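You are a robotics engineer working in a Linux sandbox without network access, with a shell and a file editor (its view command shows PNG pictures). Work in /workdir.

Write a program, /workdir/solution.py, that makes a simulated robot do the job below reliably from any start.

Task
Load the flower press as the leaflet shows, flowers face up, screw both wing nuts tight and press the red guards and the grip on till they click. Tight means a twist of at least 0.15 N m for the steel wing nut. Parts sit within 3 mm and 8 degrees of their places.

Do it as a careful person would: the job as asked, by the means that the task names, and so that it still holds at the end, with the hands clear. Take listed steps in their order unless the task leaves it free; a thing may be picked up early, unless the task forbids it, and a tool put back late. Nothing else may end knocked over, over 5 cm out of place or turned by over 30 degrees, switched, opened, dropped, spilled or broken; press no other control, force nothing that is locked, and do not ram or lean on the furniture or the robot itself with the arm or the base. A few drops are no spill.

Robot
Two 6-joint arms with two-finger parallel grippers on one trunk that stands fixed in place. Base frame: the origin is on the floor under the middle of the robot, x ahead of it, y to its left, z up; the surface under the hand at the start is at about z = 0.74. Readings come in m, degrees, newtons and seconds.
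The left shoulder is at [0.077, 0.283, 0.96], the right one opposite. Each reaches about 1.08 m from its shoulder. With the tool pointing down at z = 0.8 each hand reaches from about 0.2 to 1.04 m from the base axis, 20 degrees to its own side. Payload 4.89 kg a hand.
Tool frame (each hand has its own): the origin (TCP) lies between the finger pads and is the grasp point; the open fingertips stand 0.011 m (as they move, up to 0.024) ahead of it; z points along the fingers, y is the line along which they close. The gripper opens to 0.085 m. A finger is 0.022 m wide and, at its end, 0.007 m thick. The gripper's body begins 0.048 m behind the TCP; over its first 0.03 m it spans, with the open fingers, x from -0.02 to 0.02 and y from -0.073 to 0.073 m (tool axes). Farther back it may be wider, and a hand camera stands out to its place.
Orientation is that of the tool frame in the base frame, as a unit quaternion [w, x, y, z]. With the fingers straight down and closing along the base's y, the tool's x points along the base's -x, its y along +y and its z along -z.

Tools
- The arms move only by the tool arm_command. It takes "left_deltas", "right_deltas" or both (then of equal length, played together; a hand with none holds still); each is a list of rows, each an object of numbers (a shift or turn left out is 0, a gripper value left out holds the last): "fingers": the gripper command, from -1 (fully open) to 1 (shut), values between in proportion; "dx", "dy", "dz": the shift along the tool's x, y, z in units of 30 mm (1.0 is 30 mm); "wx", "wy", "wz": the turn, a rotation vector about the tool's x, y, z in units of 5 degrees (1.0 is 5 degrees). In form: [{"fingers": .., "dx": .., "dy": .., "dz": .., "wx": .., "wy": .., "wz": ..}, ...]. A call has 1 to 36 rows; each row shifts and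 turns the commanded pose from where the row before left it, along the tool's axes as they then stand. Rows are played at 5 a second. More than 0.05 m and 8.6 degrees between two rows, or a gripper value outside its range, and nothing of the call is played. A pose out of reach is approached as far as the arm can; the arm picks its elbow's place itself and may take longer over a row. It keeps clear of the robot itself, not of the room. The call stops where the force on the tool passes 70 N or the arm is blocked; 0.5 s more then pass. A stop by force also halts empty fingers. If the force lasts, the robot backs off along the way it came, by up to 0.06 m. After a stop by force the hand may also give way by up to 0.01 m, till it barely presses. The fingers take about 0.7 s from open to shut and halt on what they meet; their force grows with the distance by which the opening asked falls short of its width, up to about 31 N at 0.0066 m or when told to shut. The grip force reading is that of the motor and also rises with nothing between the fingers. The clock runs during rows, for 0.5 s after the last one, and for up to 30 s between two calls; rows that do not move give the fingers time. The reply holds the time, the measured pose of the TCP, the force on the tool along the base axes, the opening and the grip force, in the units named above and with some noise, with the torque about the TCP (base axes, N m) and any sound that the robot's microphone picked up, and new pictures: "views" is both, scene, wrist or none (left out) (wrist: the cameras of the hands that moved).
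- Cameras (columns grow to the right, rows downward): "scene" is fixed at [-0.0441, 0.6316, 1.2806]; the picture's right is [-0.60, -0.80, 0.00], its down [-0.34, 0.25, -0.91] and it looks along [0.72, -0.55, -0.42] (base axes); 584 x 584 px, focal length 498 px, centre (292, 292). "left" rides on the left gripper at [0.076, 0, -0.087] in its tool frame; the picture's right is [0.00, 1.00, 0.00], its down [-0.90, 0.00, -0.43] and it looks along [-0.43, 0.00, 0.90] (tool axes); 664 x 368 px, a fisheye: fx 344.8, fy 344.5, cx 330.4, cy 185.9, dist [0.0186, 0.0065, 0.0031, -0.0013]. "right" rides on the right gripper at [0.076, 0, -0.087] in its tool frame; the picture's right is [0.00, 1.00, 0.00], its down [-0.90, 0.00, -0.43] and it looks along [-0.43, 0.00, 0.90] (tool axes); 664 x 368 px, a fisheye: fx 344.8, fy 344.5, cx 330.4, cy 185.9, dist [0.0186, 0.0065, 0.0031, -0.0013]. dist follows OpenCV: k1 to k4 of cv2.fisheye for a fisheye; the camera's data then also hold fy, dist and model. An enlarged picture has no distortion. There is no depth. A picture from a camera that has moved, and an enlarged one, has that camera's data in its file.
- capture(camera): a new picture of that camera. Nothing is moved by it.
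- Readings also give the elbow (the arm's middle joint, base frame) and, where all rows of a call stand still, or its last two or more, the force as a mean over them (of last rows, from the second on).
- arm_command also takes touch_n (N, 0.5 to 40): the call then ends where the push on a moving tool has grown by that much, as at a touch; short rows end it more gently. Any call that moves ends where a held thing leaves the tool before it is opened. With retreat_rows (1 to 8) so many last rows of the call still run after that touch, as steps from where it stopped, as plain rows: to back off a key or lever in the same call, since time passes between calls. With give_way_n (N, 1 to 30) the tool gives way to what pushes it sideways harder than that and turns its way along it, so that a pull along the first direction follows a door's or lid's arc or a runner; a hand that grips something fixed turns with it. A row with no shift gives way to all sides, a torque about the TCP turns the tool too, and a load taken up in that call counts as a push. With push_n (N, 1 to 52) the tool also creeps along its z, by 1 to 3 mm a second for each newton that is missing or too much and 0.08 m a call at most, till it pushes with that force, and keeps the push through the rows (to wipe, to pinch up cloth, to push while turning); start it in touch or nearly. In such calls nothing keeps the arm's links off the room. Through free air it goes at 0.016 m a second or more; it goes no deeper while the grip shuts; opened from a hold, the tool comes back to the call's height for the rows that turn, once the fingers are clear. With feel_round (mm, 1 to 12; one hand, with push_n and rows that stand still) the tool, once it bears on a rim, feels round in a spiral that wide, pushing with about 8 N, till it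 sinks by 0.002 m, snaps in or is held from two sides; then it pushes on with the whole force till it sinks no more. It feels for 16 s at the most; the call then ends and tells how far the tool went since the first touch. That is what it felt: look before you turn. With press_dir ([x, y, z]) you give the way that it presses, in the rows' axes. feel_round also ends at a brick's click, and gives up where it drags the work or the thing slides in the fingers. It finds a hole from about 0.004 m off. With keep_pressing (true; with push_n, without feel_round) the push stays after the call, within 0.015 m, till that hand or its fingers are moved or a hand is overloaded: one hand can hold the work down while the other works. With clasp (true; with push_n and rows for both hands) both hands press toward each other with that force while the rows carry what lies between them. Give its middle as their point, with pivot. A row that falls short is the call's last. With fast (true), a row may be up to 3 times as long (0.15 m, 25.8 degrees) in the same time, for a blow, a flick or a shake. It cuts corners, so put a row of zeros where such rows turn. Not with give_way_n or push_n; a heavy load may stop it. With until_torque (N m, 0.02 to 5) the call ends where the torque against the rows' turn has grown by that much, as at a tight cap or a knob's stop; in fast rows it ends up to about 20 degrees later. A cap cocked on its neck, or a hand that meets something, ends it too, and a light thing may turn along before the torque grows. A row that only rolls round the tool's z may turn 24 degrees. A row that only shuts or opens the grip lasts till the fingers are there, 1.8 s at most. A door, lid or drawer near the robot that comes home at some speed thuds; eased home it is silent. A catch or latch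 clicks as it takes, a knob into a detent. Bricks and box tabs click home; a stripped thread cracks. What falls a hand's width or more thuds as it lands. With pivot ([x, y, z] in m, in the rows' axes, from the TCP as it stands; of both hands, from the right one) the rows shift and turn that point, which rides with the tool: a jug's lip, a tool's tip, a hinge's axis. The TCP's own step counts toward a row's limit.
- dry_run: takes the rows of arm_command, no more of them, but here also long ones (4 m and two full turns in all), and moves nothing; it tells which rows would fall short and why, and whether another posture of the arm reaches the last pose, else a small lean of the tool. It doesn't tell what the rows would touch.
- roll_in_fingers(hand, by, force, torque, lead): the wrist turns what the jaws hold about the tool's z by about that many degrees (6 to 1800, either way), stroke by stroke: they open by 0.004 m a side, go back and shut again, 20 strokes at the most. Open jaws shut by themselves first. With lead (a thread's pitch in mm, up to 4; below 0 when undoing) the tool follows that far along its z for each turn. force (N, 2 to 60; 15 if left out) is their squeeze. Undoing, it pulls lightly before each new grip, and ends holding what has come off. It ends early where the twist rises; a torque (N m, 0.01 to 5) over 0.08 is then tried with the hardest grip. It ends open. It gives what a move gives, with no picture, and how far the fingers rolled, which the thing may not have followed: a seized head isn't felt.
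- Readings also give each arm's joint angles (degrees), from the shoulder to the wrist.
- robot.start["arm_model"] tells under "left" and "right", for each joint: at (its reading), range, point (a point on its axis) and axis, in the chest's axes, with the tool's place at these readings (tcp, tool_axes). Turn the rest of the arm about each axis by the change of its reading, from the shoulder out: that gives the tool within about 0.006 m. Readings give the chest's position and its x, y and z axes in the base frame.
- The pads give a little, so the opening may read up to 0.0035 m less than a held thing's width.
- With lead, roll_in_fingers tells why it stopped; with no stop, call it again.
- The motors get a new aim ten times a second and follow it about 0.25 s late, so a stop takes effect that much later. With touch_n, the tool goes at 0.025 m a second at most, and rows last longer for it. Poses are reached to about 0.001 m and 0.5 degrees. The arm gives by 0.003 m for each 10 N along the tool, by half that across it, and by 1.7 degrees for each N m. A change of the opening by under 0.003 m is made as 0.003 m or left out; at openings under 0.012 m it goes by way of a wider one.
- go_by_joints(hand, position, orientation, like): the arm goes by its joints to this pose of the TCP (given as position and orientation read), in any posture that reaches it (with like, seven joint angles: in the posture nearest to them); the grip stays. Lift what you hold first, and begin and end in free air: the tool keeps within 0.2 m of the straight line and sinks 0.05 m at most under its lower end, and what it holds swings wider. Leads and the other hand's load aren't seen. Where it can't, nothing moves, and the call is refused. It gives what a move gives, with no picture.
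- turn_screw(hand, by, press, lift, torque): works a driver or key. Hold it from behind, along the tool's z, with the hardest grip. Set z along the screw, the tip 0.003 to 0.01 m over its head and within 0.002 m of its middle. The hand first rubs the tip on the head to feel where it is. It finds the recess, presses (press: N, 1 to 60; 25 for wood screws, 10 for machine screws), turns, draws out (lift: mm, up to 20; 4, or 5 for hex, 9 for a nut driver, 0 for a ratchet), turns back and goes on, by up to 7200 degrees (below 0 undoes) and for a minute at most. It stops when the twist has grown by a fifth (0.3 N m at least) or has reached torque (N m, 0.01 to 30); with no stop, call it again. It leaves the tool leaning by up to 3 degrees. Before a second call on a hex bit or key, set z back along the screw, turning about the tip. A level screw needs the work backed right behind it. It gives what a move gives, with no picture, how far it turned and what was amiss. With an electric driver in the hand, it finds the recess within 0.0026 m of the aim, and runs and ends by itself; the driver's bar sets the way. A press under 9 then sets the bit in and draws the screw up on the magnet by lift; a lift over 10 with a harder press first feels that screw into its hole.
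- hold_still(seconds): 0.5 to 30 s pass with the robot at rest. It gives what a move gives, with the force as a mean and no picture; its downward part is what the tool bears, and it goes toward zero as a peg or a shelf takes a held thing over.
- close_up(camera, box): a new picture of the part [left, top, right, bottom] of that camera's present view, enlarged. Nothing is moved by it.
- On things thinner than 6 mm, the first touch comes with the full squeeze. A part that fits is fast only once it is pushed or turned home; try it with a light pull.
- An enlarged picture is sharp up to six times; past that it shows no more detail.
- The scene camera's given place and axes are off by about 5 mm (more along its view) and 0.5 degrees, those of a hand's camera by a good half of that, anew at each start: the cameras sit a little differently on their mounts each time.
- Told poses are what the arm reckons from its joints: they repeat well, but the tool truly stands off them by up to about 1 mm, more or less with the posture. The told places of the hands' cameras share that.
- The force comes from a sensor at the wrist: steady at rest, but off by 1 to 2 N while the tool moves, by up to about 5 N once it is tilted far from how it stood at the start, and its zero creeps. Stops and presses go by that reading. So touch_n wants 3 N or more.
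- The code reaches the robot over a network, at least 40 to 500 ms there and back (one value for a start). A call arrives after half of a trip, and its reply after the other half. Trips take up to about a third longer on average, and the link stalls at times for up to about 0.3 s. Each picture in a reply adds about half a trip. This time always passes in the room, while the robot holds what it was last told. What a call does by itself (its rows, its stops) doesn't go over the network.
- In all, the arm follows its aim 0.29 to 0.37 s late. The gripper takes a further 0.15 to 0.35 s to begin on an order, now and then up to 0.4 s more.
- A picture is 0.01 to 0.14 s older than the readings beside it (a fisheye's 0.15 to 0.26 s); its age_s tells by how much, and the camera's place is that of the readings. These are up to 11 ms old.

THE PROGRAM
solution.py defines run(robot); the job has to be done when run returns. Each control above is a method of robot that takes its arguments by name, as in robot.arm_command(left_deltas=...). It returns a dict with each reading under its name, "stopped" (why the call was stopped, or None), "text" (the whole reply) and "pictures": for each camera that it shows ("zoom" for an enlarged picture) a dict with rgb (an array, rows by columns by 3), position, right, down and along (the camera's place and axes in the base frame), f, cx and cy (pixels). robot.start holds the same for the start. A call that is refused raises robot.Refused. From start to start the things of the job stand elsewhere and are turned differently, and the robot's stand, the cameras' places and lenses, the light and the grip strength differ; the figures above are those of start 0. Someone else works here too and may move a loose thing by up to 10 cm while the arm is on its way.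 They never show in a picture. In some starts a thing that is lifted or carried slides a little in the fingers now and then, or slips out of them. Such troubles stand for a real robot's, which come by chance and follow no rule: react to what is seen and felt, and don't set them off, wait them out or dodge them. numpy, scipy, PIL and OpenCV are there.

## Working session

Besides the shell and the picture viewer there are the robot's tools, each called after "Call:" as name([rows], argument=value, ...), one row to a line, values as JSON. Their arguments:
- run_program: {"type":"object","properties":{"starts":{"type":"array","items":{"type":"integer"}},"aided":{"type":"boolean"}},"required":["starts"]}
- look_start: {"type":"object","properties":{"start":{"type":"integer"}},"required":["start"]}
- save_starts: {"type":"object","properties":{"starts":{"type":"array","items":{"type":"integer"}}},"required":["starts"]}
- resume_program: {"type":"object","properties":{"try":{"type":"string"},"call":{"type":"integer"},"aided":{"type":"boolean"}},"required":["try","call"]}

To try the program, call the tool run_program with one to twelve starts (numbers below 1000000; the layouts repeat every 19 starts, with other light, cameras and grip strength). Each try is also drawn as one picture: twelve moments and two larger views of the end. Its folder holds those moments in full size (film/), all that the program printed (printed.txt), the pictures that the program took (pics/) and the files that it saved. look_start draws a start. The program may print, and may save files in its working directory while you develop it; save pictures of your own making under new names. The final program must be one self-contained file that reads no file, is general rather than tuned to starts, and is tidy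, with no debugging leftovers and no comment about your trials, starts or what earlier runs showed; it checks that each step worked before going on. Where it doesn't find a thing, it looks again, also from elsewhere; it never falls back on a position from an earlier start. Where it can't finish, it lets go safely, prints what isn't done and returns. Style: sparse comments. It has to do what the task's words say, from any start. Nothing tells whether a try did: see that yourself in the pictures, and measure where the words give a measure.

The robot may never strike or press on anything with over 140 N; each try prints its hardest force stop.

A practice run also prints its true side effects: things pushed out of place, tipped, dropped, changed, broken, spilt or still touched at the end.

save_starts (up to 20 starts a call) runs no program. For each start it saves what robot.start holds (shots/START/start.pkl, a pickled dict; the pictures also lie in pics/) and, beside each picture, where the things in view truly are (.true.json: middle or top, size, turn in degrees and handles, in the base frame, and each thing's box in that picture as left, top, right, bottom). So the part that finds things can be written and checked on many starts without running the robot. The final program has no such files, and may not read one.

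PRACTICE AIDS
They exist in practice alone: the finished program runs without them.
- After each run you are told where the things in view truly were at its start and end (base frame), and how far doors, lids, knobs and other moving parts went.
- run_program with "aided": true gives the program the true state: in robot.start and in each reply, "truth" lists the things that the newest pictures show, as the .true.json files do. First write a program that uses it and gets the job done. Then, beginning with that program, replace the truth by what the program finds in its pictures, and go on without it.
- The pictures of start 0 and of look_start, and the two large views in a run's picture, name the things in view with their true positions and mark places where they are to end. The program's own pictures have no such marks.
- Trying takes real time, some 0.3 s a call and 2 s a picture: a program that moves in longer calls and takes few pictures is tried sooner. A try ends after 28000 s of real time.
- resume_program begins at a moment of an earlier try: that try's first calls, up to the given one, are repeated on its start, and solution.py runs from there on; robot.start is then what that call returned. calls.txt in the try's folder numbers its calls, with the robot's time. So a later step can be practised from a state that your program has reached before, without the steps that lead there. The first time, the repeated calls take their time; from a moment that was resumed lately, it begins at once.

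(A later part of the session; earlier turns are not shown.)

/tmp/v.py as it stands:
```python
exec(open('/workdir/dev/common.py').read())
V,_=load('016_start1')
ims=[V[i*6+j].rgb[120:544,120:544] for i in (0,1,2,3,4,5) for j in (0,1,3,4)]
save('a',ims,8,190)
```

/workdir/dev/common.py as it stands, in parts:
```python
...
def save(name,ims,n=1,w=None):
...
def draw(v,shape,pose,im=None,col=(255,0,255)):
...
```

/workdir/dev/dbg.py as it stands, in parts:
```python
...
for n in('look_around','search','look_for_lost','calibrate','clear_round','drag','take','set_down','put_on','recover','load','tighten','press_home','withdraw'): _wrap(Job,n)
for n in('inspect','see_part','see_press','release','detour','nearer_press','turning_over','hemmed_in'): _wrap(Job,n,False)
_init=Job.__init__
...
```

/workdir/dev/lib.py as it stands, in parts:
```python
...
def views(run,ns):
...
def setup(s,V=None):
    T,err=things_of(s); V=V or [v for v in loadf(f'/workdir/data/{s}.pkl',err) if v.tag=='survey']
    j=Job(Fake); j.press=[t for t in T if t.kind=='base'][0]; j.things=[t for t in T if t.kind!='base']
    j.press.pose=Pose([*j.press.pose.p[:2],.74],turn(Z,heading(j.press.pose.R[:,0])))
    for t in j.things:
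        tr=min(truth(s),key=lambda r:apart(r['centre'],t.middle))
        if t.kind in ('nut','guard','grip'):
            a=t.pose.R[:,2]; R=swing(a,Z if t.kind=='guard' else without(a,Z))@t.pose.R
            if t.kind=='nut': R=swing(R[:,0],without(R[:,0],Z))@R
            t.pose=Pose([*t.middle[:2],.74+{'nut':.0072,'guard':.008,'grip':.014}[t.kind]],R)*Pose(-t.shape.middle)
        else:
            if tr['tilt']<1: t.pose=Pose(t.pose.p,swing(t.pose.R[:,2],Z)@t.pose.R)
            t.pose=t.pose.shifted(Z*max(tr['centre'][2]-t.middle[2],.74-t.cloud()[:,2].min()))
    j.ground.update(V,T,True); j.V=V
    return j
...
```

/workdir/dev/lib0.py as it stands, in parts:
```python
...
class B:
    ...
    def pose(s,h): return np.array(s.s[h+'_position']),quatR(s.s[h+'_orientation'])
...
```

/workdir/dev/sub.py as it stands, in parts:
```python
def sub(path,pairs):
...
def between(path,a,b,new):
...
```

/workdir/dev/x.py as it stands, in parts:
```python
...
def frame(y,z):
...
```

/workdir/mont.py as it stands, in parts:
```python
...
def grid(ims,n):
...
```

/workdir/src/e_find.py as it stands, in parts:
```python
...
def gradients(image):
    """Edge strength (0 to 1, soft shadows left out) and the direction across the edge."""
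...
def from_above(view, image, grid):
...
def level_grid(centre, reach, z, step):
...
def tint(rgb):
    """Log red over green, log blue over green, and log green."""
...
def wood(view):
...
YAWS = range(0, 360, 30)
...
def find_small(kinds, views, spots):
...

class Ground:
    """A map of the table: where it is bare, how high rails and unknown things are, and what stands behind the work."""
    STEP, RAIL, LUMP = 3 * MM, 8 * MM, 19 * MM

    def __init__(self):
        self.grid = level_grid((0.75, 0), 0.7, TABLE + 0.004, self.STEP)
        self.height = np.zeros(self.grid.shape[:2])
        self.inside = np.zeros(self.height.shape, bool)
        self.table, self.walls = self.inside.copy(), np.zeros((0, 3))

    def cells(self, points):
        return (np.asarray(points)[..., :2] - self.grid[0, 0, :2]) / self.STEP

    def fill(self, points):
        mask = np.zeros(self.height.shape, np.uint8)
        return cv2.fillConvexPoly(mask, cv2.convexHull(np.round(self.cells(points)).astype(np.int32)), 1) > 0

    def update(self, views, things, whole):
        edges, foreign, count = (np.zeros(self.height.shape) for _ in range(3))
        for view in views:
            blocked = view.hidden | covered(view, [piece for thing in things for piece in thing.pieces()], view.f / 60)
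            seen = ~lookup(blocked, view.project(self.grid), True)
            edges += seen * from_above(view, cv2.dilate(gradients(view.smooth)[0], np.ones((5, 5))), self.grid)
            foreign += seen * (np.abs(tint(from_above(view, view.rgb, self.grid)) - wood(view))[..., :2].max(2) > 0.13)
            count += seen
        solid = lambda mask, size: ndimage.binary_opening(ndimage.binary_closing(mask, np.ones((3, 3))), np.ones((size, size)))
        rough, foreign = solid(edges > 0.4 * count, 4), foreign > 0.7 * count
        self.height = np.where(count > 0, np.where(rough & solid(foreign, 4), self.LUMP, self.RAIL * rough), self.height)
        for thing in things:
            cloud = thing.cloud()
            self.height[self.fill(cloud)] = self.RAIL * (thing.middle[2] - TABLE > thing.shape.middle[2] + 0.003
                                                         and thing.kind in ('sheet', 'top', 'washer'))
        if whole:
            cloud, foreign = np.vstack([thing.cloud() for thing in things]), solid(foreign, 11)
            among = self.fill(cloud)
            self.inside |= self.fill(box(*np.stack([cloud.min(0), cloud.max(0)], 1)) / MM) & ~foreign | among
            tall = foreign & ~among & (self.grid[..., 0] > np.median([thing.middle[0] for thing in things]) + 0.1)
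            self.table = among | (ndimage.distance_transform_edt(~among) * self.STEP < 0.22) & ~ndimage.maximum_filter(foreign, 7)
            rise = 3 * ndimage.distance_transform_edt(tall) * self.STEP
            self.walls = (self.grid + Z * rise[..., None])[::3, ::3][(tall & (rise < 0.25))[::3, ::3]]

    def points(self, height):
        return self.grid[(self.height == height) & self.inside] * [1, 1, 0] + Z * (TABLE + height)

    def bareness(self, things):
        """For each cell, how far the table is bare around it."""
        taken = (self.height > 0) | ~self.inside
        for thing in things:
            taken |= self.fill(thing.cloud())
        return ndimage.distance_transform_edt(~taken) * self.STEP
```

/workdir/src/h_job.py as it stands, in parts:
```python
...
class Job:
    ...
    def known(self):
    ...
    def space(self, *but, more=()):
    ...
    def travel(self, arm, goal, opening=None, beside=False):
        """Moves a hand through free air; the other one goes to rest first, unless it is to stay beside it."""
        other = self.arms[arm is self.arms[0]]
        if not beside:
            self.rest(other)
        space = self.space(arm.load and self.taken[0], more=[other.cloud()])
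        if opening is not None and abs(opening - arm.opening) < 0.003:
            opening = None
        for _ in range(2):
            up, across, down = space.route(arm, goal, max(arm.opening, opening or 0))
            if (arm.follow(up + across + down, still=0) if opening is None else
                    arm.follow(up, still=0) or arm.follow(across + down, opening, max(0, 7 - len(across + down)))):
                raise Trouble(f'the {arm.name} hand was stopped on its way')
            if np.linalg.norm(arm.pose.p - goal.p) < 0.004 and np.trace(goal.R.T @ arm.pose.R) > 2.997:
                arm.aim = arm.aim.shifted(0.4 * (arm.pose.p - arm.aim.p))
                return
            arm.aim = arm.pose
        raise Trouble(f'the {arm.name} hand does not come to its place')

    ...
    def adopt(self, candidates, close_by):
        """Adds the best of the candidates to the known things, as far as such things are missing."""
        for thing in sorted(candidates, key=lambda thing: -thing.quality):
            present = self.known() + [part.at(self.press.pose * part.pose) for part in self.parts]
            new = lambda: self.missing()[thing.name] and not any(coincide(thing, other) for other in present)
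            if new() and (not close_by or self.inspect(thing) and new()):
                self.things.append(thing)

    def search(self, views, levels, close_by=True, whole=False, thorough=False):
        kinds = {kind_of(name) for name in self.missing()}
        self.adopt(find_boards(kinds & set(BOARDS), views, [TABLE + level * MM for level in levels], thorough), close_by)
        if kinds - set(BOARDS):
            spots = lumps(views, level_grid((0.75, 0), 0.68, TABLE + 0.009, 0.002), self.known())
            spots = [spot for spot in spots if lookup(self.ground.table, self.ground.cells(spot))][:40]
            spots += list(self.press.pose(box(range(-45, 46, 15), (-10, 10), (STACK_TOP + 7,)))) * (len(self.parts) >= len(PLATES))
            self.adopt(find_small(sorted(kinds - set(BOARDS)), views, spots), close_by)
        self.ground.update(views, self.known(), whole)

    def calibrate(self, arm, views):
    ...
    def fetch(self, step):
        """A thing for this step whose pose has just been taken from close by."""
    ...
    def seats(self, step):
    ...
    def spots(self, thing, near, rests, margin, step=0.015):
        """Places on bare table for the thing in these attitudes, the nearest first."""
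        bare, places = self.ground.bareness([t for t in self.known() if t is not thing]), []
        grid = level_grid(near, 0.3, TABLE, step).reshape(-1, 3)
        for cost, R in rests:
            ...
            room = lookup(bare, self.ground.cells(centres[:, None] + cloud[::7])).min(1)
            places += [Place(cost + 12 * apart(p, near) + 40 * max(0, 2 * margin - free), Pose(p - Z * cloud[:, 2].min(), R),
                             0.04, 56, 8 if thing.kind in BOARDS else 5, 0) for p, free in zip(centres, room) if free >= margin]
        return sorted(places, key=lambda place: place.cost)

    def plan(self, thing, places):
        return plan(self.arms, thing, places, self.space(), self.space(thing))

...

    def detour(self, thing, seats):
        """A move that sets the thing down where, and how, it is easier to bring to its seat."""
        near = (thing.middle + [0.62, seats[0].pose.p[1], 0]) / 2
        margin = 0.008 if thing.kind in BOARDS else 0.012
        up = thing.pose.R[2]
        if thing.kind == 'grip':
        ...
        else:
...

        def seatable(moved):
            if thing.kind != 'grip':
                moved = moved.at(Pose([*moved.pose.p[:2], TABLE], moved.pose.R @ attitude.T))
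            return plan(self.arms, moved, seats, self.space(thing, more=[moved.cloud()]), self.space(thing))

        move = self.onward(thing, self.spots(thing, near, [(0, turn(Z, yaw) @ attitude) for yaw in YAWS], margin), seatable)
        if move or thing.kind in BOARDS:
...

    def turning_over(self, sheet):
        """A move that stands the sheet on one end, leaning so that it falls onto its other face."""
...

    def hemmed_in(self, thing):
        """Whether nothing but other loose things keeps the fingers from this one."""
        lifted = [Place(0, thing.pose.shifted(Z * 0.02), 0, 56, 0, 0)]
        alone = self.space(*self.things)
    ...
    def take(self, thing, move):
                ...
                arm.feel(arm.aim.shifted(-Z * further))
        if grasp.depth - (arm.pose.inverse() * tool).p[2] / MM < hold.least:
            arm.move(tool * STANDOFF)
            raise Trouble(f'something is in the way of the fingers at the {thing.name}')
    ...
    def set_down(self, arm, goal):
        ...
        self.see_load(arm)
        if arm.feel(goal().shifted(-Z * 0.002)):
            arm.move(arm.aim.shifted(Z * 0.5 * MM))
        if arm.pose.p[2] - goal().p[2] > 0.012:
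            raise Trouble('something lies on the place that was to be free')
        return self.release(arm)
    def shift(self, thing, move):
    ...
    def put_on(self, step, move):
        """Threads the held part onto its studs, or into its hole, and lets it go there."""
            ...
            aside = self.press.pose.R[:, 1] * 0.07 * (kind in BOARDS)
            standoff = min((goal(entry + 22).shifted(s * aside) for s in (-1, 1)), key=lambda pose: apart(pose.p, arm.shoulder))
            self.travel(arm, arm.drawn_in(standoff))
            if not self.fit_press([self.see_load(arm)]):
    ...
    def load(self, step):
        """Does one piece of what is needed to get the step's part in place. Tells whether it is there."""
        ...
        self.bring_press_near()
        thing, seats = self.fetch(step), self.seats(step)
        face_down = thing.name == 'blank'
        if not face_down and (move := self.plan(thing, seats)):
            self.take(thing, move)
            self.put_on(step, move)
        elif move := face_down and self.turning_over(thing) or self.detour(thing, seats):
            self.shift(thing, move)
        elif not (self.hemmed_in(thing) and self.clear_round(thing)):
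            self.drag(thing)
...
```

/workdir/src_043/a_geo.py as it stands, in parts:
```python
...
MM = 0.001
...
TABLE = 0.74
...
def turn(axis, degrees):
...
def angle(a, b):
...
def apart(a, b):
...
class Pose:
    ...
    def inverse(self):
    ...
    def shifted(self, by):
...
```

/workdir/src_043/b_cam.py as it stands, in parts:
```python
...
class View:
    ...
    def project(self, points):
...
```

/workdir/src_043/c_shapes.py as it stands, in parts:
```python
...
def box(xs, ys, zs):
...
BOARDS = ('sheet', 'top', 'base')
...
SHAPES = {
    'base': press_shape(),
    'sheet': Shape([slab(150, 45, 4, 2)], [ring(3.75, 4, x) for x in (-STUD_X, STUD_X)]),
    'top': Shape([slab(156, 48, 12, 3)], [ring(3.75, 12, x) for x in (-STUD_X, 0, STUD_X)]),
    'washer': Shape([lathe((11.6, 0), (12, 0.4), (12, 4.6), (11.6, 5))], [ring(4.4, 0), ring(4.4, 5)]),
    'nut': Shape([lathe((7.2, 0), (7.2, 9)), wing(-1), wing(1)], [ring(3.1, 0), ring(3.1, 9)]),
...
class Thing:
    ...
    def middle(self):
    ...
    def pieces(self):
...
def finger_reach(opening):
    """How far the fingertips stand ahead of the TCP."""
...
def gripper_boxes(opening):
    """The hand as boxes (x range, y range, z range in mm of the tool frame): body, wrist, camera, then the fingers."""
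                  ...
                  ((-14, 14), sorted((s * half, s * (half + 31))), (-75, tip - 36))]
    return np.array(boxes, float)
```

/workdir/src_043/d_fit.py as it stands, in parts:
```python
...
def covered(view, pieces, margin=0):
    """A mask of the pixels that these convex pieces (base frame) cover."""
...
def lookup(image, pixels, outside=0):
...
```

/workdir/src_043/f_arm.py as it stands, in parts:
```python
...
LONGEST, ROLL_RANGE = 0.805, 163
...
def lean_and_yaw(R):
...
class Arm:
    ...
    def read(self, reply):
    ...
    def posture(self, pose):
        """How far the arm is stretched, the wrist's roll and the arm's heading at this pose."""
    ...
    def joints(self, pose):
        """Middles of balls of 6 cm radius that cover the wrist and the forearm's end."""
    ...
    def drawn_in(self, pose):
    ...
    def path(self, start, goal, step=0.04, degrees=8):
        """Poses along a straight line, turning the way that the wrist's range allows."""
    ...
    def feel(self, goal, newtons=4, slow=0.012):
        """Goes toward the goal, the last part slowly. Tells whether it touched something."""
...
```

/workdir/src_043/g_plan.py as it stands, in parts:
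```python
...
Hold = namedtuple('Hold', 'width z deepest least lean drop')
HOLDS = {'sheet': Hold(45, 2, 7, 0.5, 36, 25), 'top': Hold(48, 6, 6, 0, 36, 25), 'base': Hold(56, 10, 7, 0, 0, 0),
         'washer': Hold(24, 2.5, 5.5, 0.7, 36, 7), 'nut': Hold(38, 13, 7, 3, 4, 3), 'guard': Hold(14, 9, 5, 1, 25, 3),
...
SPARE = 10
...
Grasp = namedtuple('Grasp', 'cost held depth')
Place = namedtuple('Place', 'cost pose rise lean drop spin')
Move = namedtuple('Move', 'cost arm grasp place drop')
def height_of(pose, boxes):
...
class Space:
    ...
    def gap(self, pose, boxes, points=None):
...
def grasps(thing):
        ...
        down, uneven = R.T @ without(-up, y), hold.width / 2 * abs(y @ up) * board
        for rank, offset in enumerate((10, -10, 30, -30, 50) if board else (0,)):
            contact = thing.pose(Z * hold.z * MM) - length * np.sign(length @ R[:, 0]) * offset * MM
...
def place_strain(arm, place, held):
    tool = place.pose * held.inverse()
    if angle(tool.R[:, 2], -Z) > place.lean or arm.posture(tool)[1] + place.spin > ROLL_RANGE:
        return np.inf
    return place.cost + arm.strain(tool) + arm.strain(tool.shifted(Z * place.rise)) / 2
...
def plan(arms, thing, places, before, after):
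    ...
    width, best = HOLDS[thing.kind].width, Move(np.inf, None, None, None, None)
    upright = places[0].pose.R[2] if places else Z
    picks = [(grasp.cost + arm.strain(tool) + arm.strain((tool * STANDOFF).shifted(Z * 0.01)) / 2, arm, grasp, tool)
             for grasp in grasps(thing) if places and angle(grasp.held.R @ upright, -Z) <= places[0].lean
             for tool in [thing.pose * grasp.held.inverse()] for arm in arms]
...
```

View /workdir/pics/ground.png

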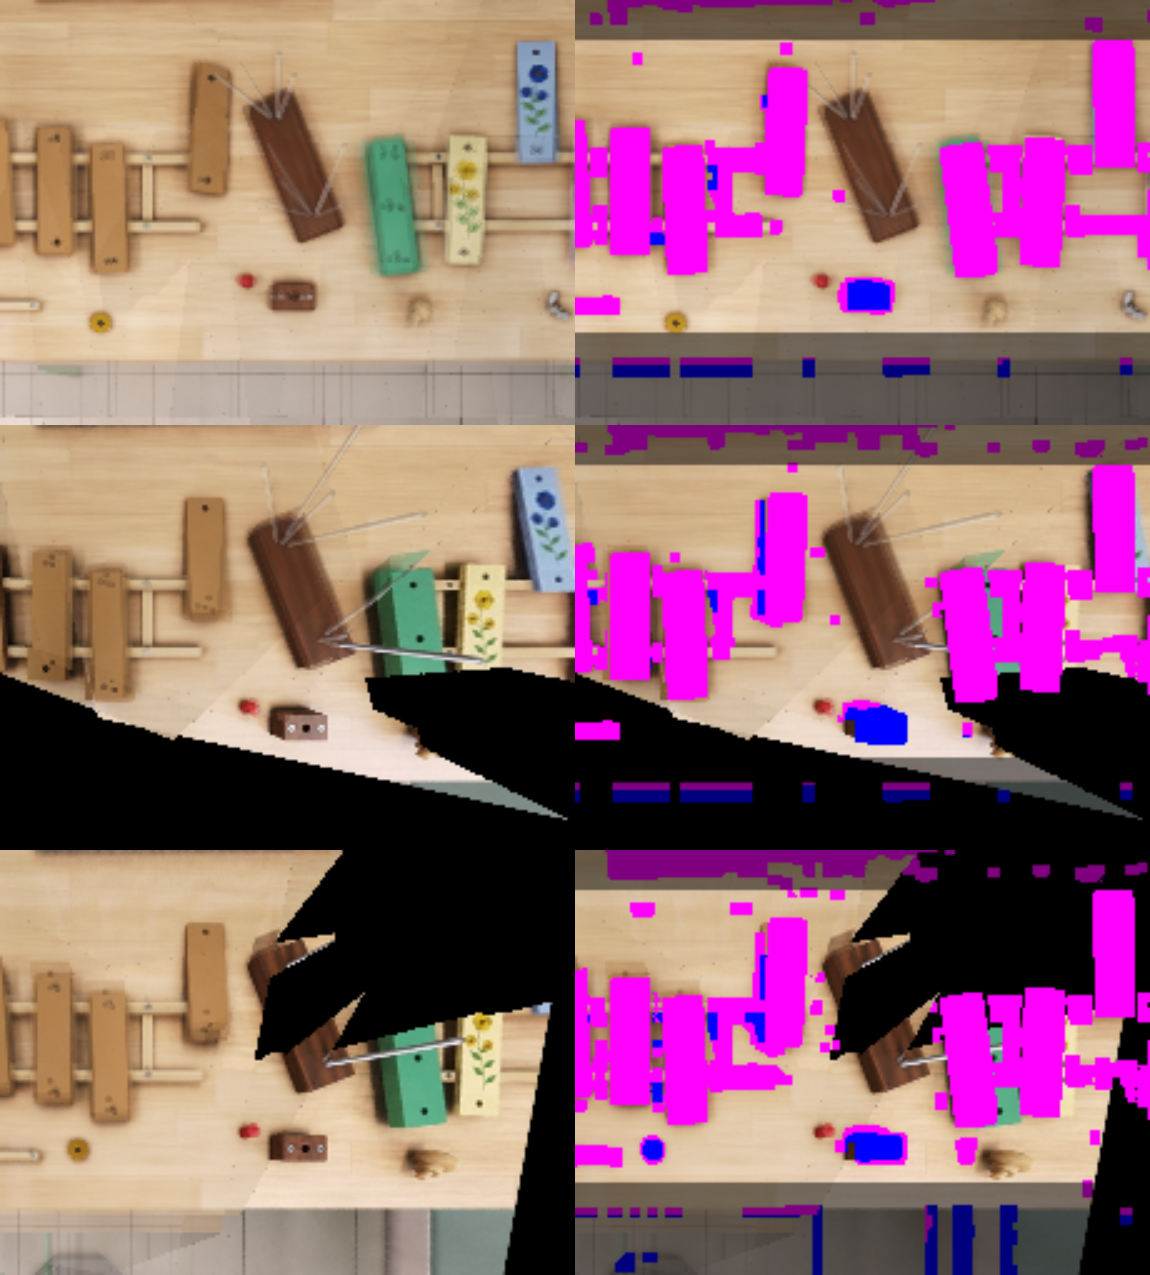

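```bash
cd /workdir; cat > dev/t27.py <<'E'
exec(open('/workdir/dev/lib.py').read())
V=views('044_start2',[60,79]); base=Pose([.8591,.0477,.74],turn(Z,21.5))
for v in V: print(v.tool.p,lean_and_yaw(v.tool.R),angle(v.tool.R[:,2],-Z))
T=Pose([.8779,.0538,.779],V[0].tool.R)
for x in(-61,61): print(T.inverse()(base([x*MM,0,.1]))*1e3)
print(base.inverse()(T([[0,s*.0332,finger_reach(.0664)] for s in(-1,1)]))*1e3)
save('v',[draw(v,SHAPES['base'],base) for v in V],2,500)
E
OMP_NUM_THREADS=1 python3 dev/t27.py; sed -n 163,166p runs/044_start2/calls.txt | cut -c1-400; ls runs/044_start2/film
```

```text
[0.871 0.051 0.804] (array([ 0.321,  0.125, -0.939]), np.float64(-158.5891988095723)) 20.14025913125157
[0.862 0.048 0.808] (array([ 0.162,  0.065, -0.985]), np.float64(-158.71122343490242)) 10.058571693465687
[-54.789  -1.014 -85.068]
[ 59.751  -1.225 -43.061]
[[ 25.818  31.958  22.518]
 [ 25.703 -34.442  22.584]]
163 370.0 s close_up
164 372.2 s arm_command
165 373.2 s arm_command
166 374.3 s arm_command
00_0s.png
01_40s.png
02_65s.png
03_107s.png
04_190s.png
05_296s.png
06_372s.png
07_522s.png
08_744s.png
09_1000s.png
10_1161s.png
11_1310s.png
```

```bash
cd /workdir; python3 - <<'E'
import cv2,numpy as np
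a=cv2.imread('runs/044_start2/film/06_372s.png'); print(a.shape)
b=cv2.imread('runs/044_start2/film/03_107s.png')
s=a.shape[0]/200
A=cv2.resize(a[int(35*s):int(125*s),int(35*s):int(105*s)],None,fx=8/s,fy=8/s,interpolation=cv2.INTER_CUBIC)
B=cv2.resize(b[int(15*s):int(105*s),int(80*s):int(150*s)],None,fx=8/s,fy=8/s,interpolation=cv2.INTER_CUBIC)
cv2.imwrite('pics/v.png',np.hstack([A,B]))
E
```

```text
(400, 640, 3)
```

View /workdir/pics/v.png

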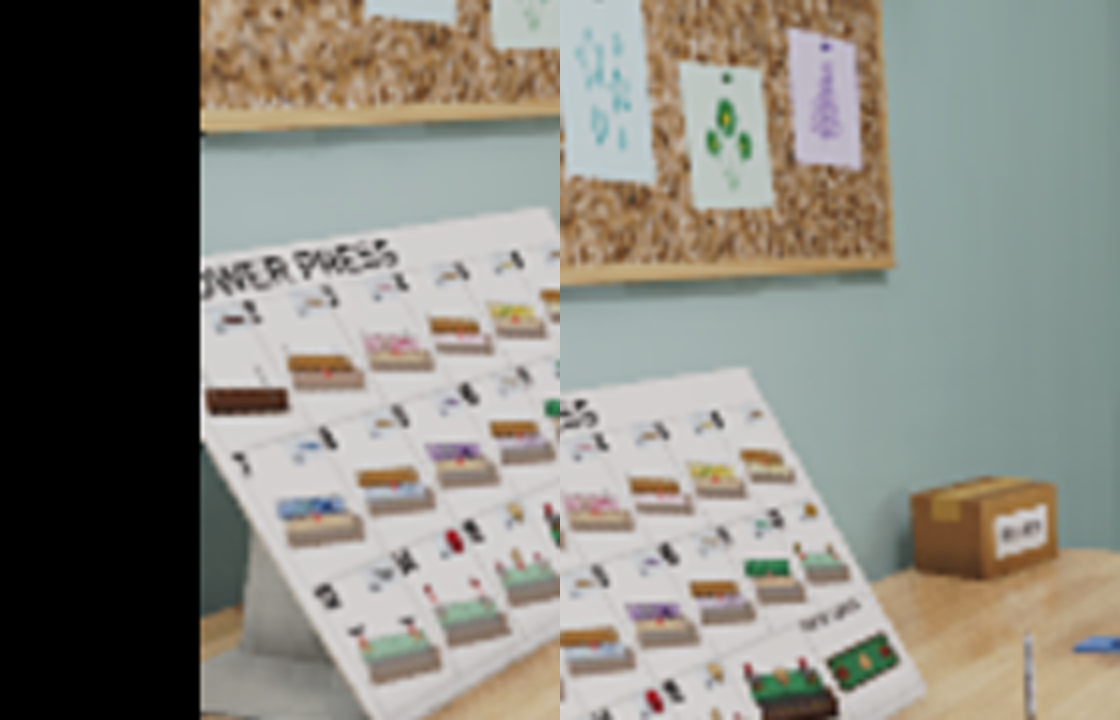

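```bash
cd /workdir; python3 - <<'E'
import cv2,numpy as np
a=cv2.imread('runs/044_start2/film/06_372s.png')
b=cv2.imread('runs/044_start2/film/09_1000s.png')
A=cv2.resize(a[90:250,260:390],None,fx=4.5,fy=4.5,interpolation=cv2.INTER_CUBIC)
B=cv2.resize(b[40:200,370:500],None,fx=4.5,fy=4.5,interpolation=cv2.INTER_CUBIC)
cv2.imwrite('pics/v.png',np.hstack([A,B]))
E
```

```text
(no output)
```

View /workdir/pics/v.png

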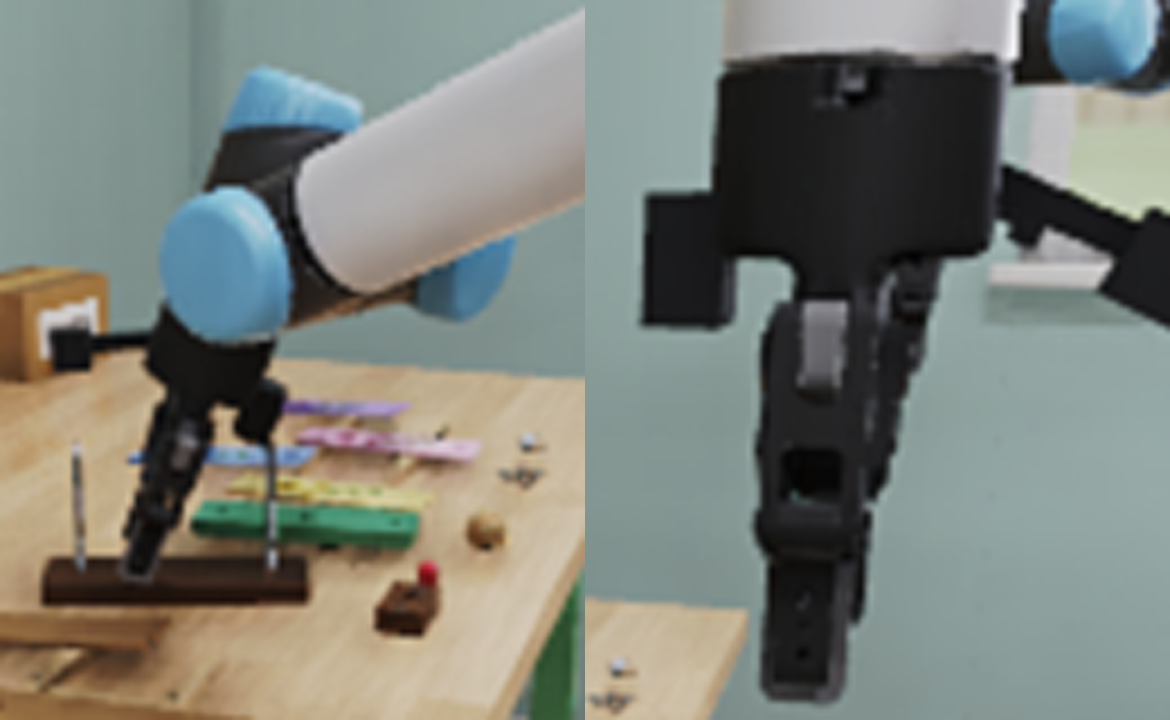

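```bash
cd /workdir; cat > dev/t28.py <<'E'
exec(open('/workdir/dev/lib.py').read())
ims=[]
for s in sorted(glob.glob('shots/*/start.pkl'))[:19:7]:
    S=pickle.load(open(s,'rb')); v=View(S['pictures']['scene'],np.zeros(6))
    for h in('left','right'):
        w,x,y,z=S[h+'_orientation']; T=Pose(S[h+'_position'],Rotation.from_quat([x,y,z,w]).as_matrix())
        c=v.project(T([0,0,-.06])); k=5 if h=='left' else 9; half=300/k
        if not(0<c[0]<584 and 0<c[1]<584): continue
        M=np.array([[k,0,300-k*c[0]],[0,k,300-k*c[1]]]); im=cv2.warpAffine((np.sqrt(v.rgb/255.)*255).astype(np.uint8),M,(600,600),flags=cv2.INTER_CUBIC)
        for b in list(gripper_boxes(.085)[:3])+[((-60,-34),(-16,16),(-114,-82))]:
            P=box(*b); U=(v.project(T(P))-c)*k+300
            for i,j in itertools.combinations(range(8),2):
                if (P[i]!=P[j]).sum()==1: cv2.line(im,tuple(U[i].astype(int)),tuple(U[j].astype(int)),(255,0,0),1)
        ims.append(im)
save('v',ims[:4],2)
E
python3 dev/t28.py
```

```text
(no output)
```

View /workdir/pics/v.png

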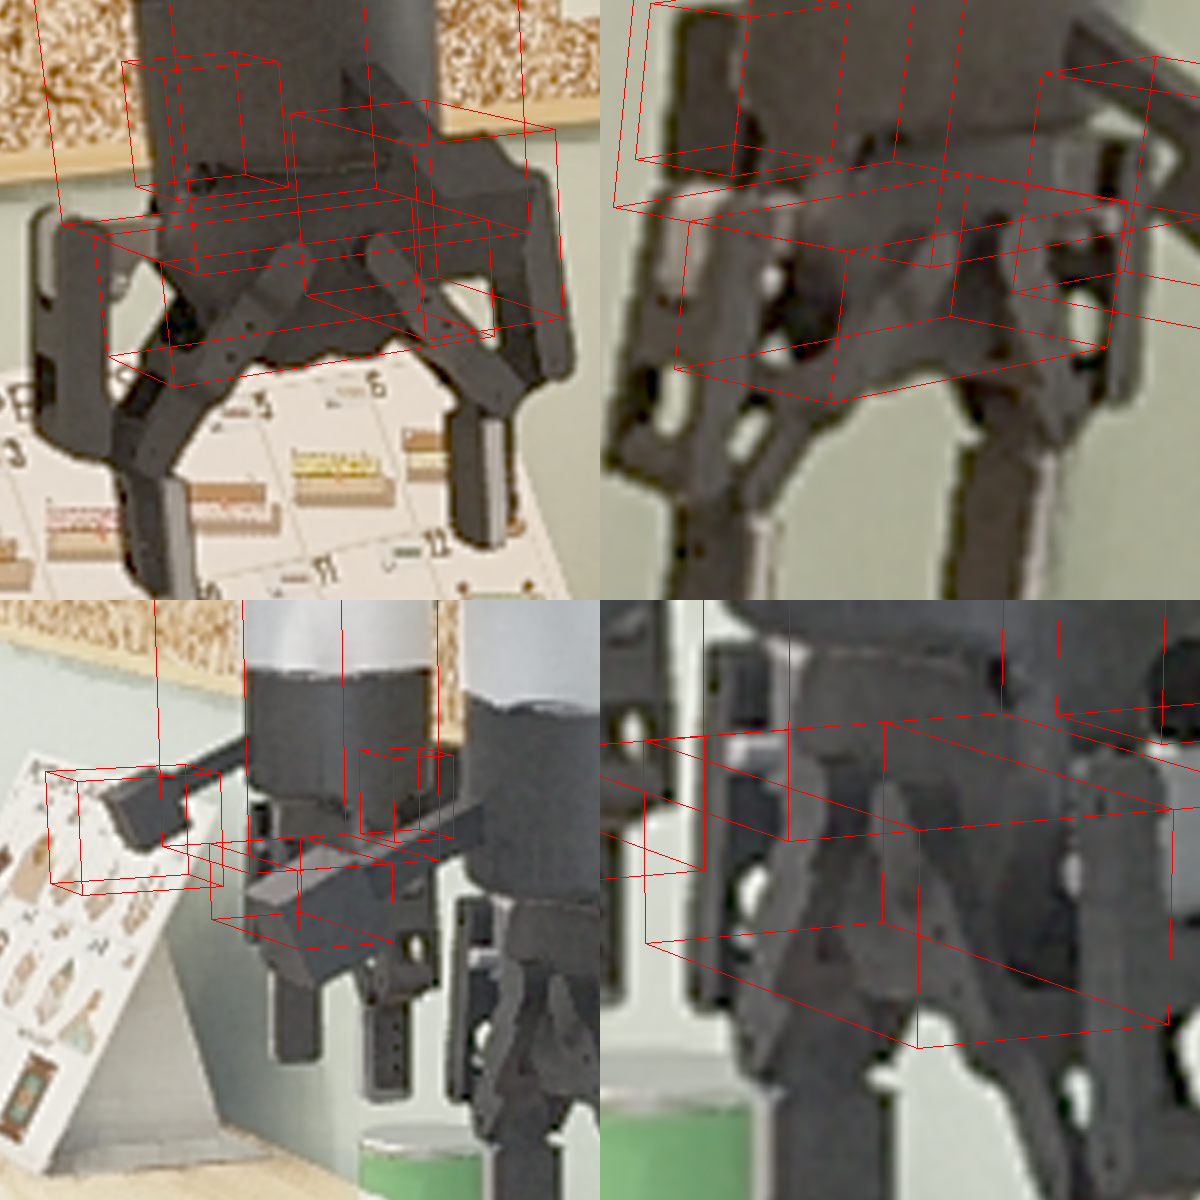

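```bash
cd /workdir; grep -n "gripper_boxes\|boxes\[" src/*.py; grep -n "ground\." src/*.py; sed -n '/> take base/,/= press/p' runs/043_start9/log.txt | cut -c1-220 | head -20
```

```text
src/c_shapes.py:114:def gripper_boxes(opening):
src/d_fit.py:27:    fingers = [view.tool(box(*b)) for b in gripper_boxes(view.opening)[3:]]
src/f_arm.py:77:        hand = [self.pose(box(*b)) for b in gripper_boxes(self.opening)]
src/g_plan.py:38:        outside = np.maximum(np.maximum(boxes[:, None, :, 0] - local, local - boxes[:, None, :, 1]), 0)
src/g_plan.py:43:        boxes, joints = gripper_boxes(opening), arm.joints(tool)
src/g_plan.py:46:        body = min(self.gap(tool, boxes[:3]), height_of(tool, boxes[:3]), wrist)
src/g_plan.py:47:        return min(body - 6, self.gap(tool, boxes[3:], self.known), height_of(tool, boxes[3:]) + 4)
src/g_plan.py:54:        return self.room(arm, tool, opening) >= margin and height_of(tool, gripper_boxes(opening)) >= margin + 12
src/g_plan.py:92:    fingers = gripper_boxes((hold.width + SPARE) * MM)[3:]
src/g_plan.py:117:        return height_of(tool, gripper_boxes(width * MM)) > 0 and all(
src/g_plan.py:136:        hand = gripper_boxes((width + SPARE) * MM)
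src/g_plan.py:160:        while gap(tool.shifted(Z), gripper_boxes(0)) < 1.5:
src/h_job.py:370:            low = height_of(tool, gripper_boxes(arm.opening)) < 2
src/h_job.py:41:        return Space([*clouds, self.ground.walls, *more], *map(self.ground.points, (Ground.RAIL, Ground.LUMP)), self.failed)
src/h_job.py:132:            spots = [spot for spot in spots if lookup(self.ground.table, self.ground.cells(spot))][:40]
src/h_job.py:135:        self.ground.update(views, self.known(), whole)
src/h_job.py:168:                self.ground.update(views, self.known(), True)
src/h_job.py:283:        bare, places = self.ground.bareness([t for t in self.known() if t is not thing]), []
src/h_job.py:287:            centres = grid[lookup(bare, self.ground.cells(grid)) > margin]
src/h_job.py:288:            room = lookup(bare, self.ground.cells(centres[:, None] + cloud[::7])).min(1)
 157.8 #63   > take base(825.4 107.2 739.6 y114.5 t0.0) q0.86 Move[left c2.9 d7.0 drop0 to(795.4 97.2 740.0 y99.5 t0.0)]
 168.7 #66    ~ take fit [v30] q0.85 d [-0.59 -0.17 -0.6 ] rot [-0.2  0.2 -0. ]
 175.9 #68   = took base(-32.5 0.0 15.0 y-0.0 t160.0) q0.86 tool (814.4 130.3 764.2 y-66 t19.9) w 0.0559
 175.9 #68   > set_down left 
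 178.9 #70    ~ see_load fit [v31] q0.79 d [-0.35 -0.05 -0.15] rot [0.1 0.1 0.1]
 182.0 #71    . l {'touch_n': 4} [790.9 121.4 777.1] F [1.2, -0.5, 1.8] M [-0.05, 0.17, 0.09] w 0.0556 stopped in row 6 (left hand): the force on the tool changed by as much as was asked; the commanded pose now lies on t
 185.1 #73    = release base(794.8 97.3 751.4 y99.4 t0.3) q0.86 rel (3.7 32.0 11.8 y-15.1 t0.3) tool (791.4 122.2 777.0 y-81 t20.1)
 185.1 #73   = set_down base(794.8 97.3 751.4 y99.4 t0.3) q0.86
 195.6 #78    ~ fit_press fit [v32,v33] q0.82 d [-0.09 -0.03 -0.13] rot [-0.  -0.  -0.1]
 195.6 #78   = press (795.3 97.2 739.9 y99.4 t0.0)
```

```bash
cd /workdir; cat dev/v.py; python3 dev/v.py 043_start9 31 32 33
```

```text
exec(open('/workdir/dev/common.py').read())
# usage: v.py run n1 n2 ...   (draws the logged fits on these views)
run=sys.argv[1]; ns=list(map(int,sys.argv[2:]))
L=pickle.load(open(f'/workdir/runs/{run}/log.pkl','rb')); F=pickle.load(open(f'/workdir/runs/{run}/fits.pkl','rb')); ims=[]
for n in ns:
    p=L[n]; p['rgb']=cv2.imdecode(p['enc'],1); v=View(p,p['error'],Pose(*p['tool']),p['opening']); im=v.rgb.copy()
    for k,(m,who,q,pts) in enumerate([f for f in F if f[0]==n]):
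        for u in v.project(pts)[::2]: cv2.circle(im,(int(u[0]*16),int(u[1]*16)),16,[(255,0,255),(0,255,255),(0,255,0)][k%3],-1,cv2.LINE_AA,4)
    im=cv2.resize(im,(420,420),interpolation=cv2.INTER_AREA); cv2.putText(im,'%d %s'%(n,p['tag']),(4,14),0,.5,(255,255,0),1); ims.append(im)
    print(n,p['tag'],p['hand'],(p['tool'][0]*1e3).round(1),'lean %.0f'%angle(p['tool'][1][:,2],-Z),[(t['name'][-8:],t['centre'],t['yaw'],t['tilt']) for t in (p['truth'] or []) if any(w in t['name'] for w in __import__('os').environ.get('T','zzz').split(','))])
save('v',ims,min(3,len(ims)))
31 see_load left [791.6 122.9 795.2] lean 20 []
32 views_of left [784.7 101.2 926.3] lean 6 []
33 views_of left [790.6  87.  926.3] lean 6 []
```

View /workdir/pics/v.png

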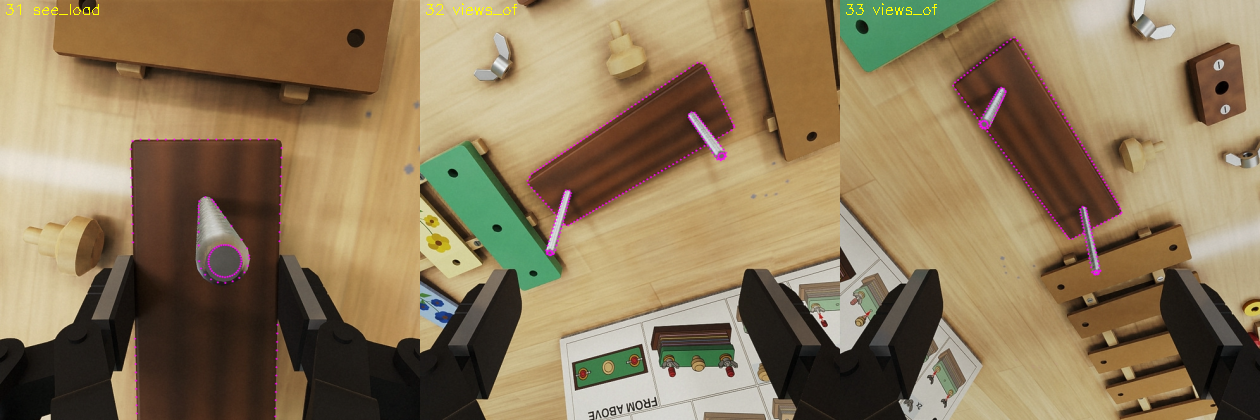

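```bash
cd /workdir; python3 - <<'E'
import sys; sys.path.insert(0,'dev')
from sub import *
between('src/c_shapes.py','def gripper_boxes(opening):','    return np.array(boxes, float)','''# The hand as boxes: x range, y range and z range in the tool frame.
BODY = np.array([((-20, 20), (-45, 45), (-78, -48)), ((-40, 40), (-45, 45), (-300, -78)),
                 ((40, 98), (-18, 18), (-112, -70)), ((-58, -34), (-12, 12), (-114, -81))], float)


def finger_boxes(opening):
    half, tip, boxes = opening / 2 / MM, finger_reach(opening) / MM, []
    for s in (-1, 1):
        boxes += [((-11, 11), sorted((s * half, s * (half + 7.5))), (tip - 38, tip)),
                  ((-9, 9), sorted((s * half, s * (half + 14))), (tip - 38, tip - 7)),
                  ((-14, 14), sorted((s * half, s * (half + 31))), (-75, tip - 36))]
    return np.array(boxes)


def gripper_boxes(opening):
''')
sub('src/c_shapes.py',[("    return np.array(boxes, float)","    return np.vstack([BODY, finger_boxes(opening)])")])
sub('src/d_fit.py',[("gripper_boxes(view.opening)[3:]","finger_boxes(view.opening)")])
sub('src/g_plan.py',[("boxes, joints = gripper_boxes(opening), arm.joints(tool)","fingers, joints = finger_boxes(opening), arm.joints(tool)"),
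("self.gap(tool, boxes[:3]), height_of(tool, boxes[:3])","self.gap(tool, BODY), height_of(tool, BODY)"),
("self.gap(tool, boxes[3:], self.known), height_of(tool, boxes[3:]) + 4","self.gap(tool, fingers, self.known), height_of(tool, fingers) + 4"),
("gripper_boxes((hold.width + SPARE) * MM)[3:]","finger_boxes((hold.width + SPARE) * MM)"),
("'sheet': Hold(45, 2, 7, 0.5, 36, 25)","'sheet': Hold(45, 2, 9.5, 0.5, 36, 25)"),
("(10, -10, 30, -30, 50) if board","(10, -10, 30, -30, 50, -50) if board"),
("Place = namedtuple('Place', 'cost pose rise lean drop spin')","Place = namedtuple('Place', 'cost pose rise lean drop spin above', defaults=(0, 0))"),
("""    if angle(tool.R[:, 2], -Z) > place.lean or arm.posture(tool)[1] + place.spin > ROLL_RANGE:
""","""    if tool.p[2] < place.above or angle(tool.R[:, 2], -Z) > place.lean or arm.posture(tool)[1] + place.spin > ROLL_RANGE:
"""),
("""    upright = places[0].pose.R[2] if places else Z
""","""    uprights = {tuple(place.pose.R[2].round(3)) for place in places}
"""),
("if places and angle(grasp.held.R @ upright, -Z) <= places[0].lean","if any(angle(grasp.held.R @ up, -Z) <= places[0].lean for up in uprights)"),
])
between('src/e_find.py','class Ground:','    def points(self, height):','''class Ground:
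    """A map of the table: where it is bare, how high rails and unknown lumps are, and what stands behind the work."""
    STEP, RAIL, LUMP = 3 * MM, 8 * MM, 19 * MM

    def __init__(self):
        self.grid = level_grid((0.75, 0), 0.7, TABLE + 0.004, self.STEP)
        self.height = np.zeros(self.grid.shape[:2])
        self.inside = self.table = np.zeros(self.height.shape, bool)
        self.front, self.walls = 0, np.zeros((0, 3))

    def cells(self, points):
        return (np.asarray(points)[..., :2] - self.grid[0, 0, :2]) / self.STEP

    def fill(self, points, margin=0):
        mask = np.zeros(self.height.shape, np.uint8)
        cv2.fillConvexPoly(mask, cv2.convexHull(np.round(self.cells(points)).astype(np.int32)), 1)
        return ndimage.maximum_filter(mask, 2 * margin + 1) > 0

    def survey(self, views, things):
        edges, foreign, count = (np.zeros(self.height.shape) for _ in range(3))
        for view in views:
            blocked = view.hidden | covered(view, [piece for thing in things for piece in thing.pieces()], view.f / 60)
            seen = ~lookup(blocked, view.project(self.grid), True)
            edges += seen * from_above(view, cv2.dilate(gradients(view.smooth)[0], np.ones((5, 5))), self.grid)
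            foreign += seen * (np.abs(tint(from_above(view, view.rgb, self.grid)) - wood(view))[..., :2].max(2) > 0.13)
            count += seen
        solid = lambda mask, size: ndimage.binary_opening(ndimage.binary_closing(mask, np.ones((3, 3))), np.ones((size, size)))
        rough, foreign = solid(edges > 0.4 * count, 4), foreign > 0.7 * count
        self.height = np.where(rough & solid(foreign, 4), self.LUMP, self.RAIL * rough)
        for thing in things:
            self.account_for(thing)
        patches = ndimage.label(self.height)[0]
        self.height[(np.bincount(patches.ravel())[patches] < 50) & (self.height < self.LUMP)] = 0

        cloud, foreign = np.vstack([thing.cloud() for thing in things]), solid(foreign, 11)
        self.front, among = cloud[:, 0].min(), self.fill(cloud)
        self.inside = self.fill(box(*np.stack([cloud.min(0), cloud.max(0)], 1)) / MM) & ~foreign | among
        self.table = among | (ndimage.distance_transform_edt(~among) * self.STEP < 0.22) & ~ndimage.maximum_filter(foreign, 7)
        tall = foreign & ~among & (self.grid[..., 0] > np.median([thing.middle[0] for thing in things]) + 0.1)
        rise = 3 * ndimage.distance_transform_edt(tall) * self.STEP
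        self.walls = (self.grid + Z * rise[..., None])[::3, ::3][(tall & (rise < 0.25))[::3, ::3]]

    def account_for(self, thing):
        """Takes a known thing out of the map. Under one that lies raised there may be rails, and shadow round it."""
        raised = thing.kind in ('sheet', 'top', 'washer') and thing.middle[2] - TABLE > thing.shape.middle[2] + 0.003
        self.height[self.fill(thing.cloud(), 5) & (self.height > self.RAIL) & (raised and thing.kind != 'washer')] = self.RAIL
        self.height[self.fill(thing.cloud())] = self.RAIL * raised

    def exposure(self, point):
        """The cost of handling a thing so near the table's front that it could fall off."""
        return 20 * max(0, self.front + 0.09 - point[0])

''')
sub('src/h_job.py',[
("""                self.things.append(thing)

    def search(self, views, levels, close_by=True, whole=False, thorough=False):""","""                self.things.append(thing)

    def search(self, views, levels, close_by=True, thorough=False):"""),
("""            self.adopt(find_small(sorted(kinds - set(BOARDS)), views, spots), close_by)
        self.ground.update(views, self.known(), whole)
""","""            self.adopt(find_small(sorted(kinds - set(BOARDS)), views, spots), close_by)
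"""),
("""                self.ground.update(views, self.known(), True)
                self.search(views, (), False, True)
""","""                self.ground.survey(views, self.known())
                self.search(views, (), False)
                self.ground.survey(views, self.known())
"""),
("""            places += [Place(cost + 12 * apart(p, near) + 40 * max(0, 2 * margin - free), Pose(p - Z * cloud[:, 2].min(), R),
                             0.04, 56, 8 if thing.kind in BOARDS else 5, 0) for p, free in zip(centres, room) if free >= margin]
""","""            places += [Place(cost + 12 * apart(p, near) + 40 * max(0, 2 * margin - free) + self.ground.exposure(p),
                             Pose(p - Z * cloud[:, 2].min(), R), 0.04, 56, 11 if thing.kind in BOARDS else 5)
                       for p, free in zip(centres, room) if free >= margin]
"""),
("""    def detour(self, thing, seats):
        \"\"\"A move that sets the thing down where, and how, it is easier to bring to its seat.\"\"\"
        near = (thing.middle + [0.62, seats[0].pose.p[1], 0]) / 2
""","""    def detour(self, thing, goals):
        \"\"\"A move that sets the thing down where, and how, it is easier to bring to one of these places.\"\"\"
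        near = (thing.middle + [0.62, self.press.middle[1], 0]) / 2
"""),
("def seatable(moved):","def leads_on(moved):"),
("plan(self.arms, moved, seats, self.space(thing, more","plan(self.arms, moved, goals, self.space(thing, more"),
("for yaw in YAWS], margin), seatable)","for yaw in YAWS], margin), leads_on)"),
("lifted = [Place(0, thing.pose.shifted(Z * 0.02), 0, 56, 0, 0)]","lifted = [Place(0, thing.pose.shifted(Z * 0.02), 0, 56, 0)]"),
("""        if grasp.depth - (arm.pose.inverse() * tool).p[2] / MM < hold.least:
""","""        often = sum(apart(other.p, tool.p) < 0.05 for other in self.failed) > 2
        if grasp.depth - (arm.pose.inverse() * tool).p[2] / MM < max(hold.least, 0 if often else grasp.depth - 3.5):
"""),
("""        if arm.feel(goal().shifted(-Z * 0.002)):
            arm.move(arm.aim.shifted(Z * 0.5 * MM))
        if arm.pose.p[2] - goal().p[2] > 0.012:
""","""        for _ in range(2):
            if arm.pose.p[2] - goal().p[2] > 0.003 and arm.feel(goal().shifted(-Z * 0.002)):
                arm.move(arm.aim.shifted(Z * 0.5 * MM))
        if arm.pose.p[2] - goal().p[2] > 0.015:
"""),
("""            standoff = min((goal(entry + 22).shifted(s * aside) for s in (-1, 1)), key=lambda pose: apart(pose.p, arm.shoulder))
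""","""            standoff = min((goal(entry + 22).shifted(s * aside) for s in (-1, 1)), key=lambda pose: self.ground.exposure(
                pose.p - X * 0.05) + apart(pose.p, arm.shoulder) + 100 * apart(pose.p, arm.drawn_in(pose).p))
"""),
("""        thing, seats = self.fetch(step), self.seats(step)
        face_down = thing.name == 'blank'
        if not face_down and (move := self.plan(thing, seats)):
            self.take(thing, move)
            self.put_on(step, move)
        elif move := face_down and self.turning_over(thing) or self.detour(thing, seats):
            self.shift(thing, move)
""","""        thing = self.fetch(step)
        goals = self.seats(step) if thing.name == step.name else self.stands(thing)
        move = self.plan(thing, goals)
        if move and thing.name == step.name:
            self.take(thing, move)
            self.put_on(step, move)
        elif move := move or self.detour(thing, goals):
            self.shift(thing, move)
"""),
])
between('src/h_job.py','    def turning_over(self, sheet):','    def hemmed_in','')
sub('src/h_job.py',[("""    def plan(self, thing, places):
""","""    def stands(self, sheet):
        \"\"\"Places where the sheet, held near its upper end, stands so that it falls onto its other face.\"\"\"
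        flat = self.spots(sheet, (sheet.middle + [0.68, 0, 0]) / 2, [(0, turn(Z, yaw)) for yaw in YAWS], 0.008)[:200]
        ends = [Pose(-X * 0.073, turn(Y, -80)) * Pose([0.075, 0, 0.004], turn(Y, 180) @ turn(Z, end)) for end in (0, 180)]
        return [Place(place.cost, place.pose * end, 0.04, 68, 0, above=TABLE + 0.115) for place in flat for end in ends]

    def plan(self, thing, places):
""")])
E
sed -i 's/j.ground.update(V,T,True)/j.ground.survey(V,T)/' dev/lib.py; sed -i "s/,'turning_over'//" dev/dbg.py; ./mk.sh; grep -n "def adopt" -A9 src/h_job.py
```

```text
119:    def adopt(self, candidates, close_by):
120-        """Adds the best of the candidates to the known things, as far as such things are missing."""
121-        for thing in sorted(candidates, key=lambda thing: -thing.quality):
122-            present = self.known() + [part.at(self.press.pose * part.pose) for part in self.parts]
123-            new = lambda: self.missing()[thing.name] and not any(coincide(thing, other) for other in present)
124-            if new() and (not close_by or self.inspect(thing) and new()):
125-                self.things.append(thing)
126-
127-    def search(self, views, levels, close_by=True, thorough=False):
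128-        kinds = {kind_of(name) for name in self.missing()}
```

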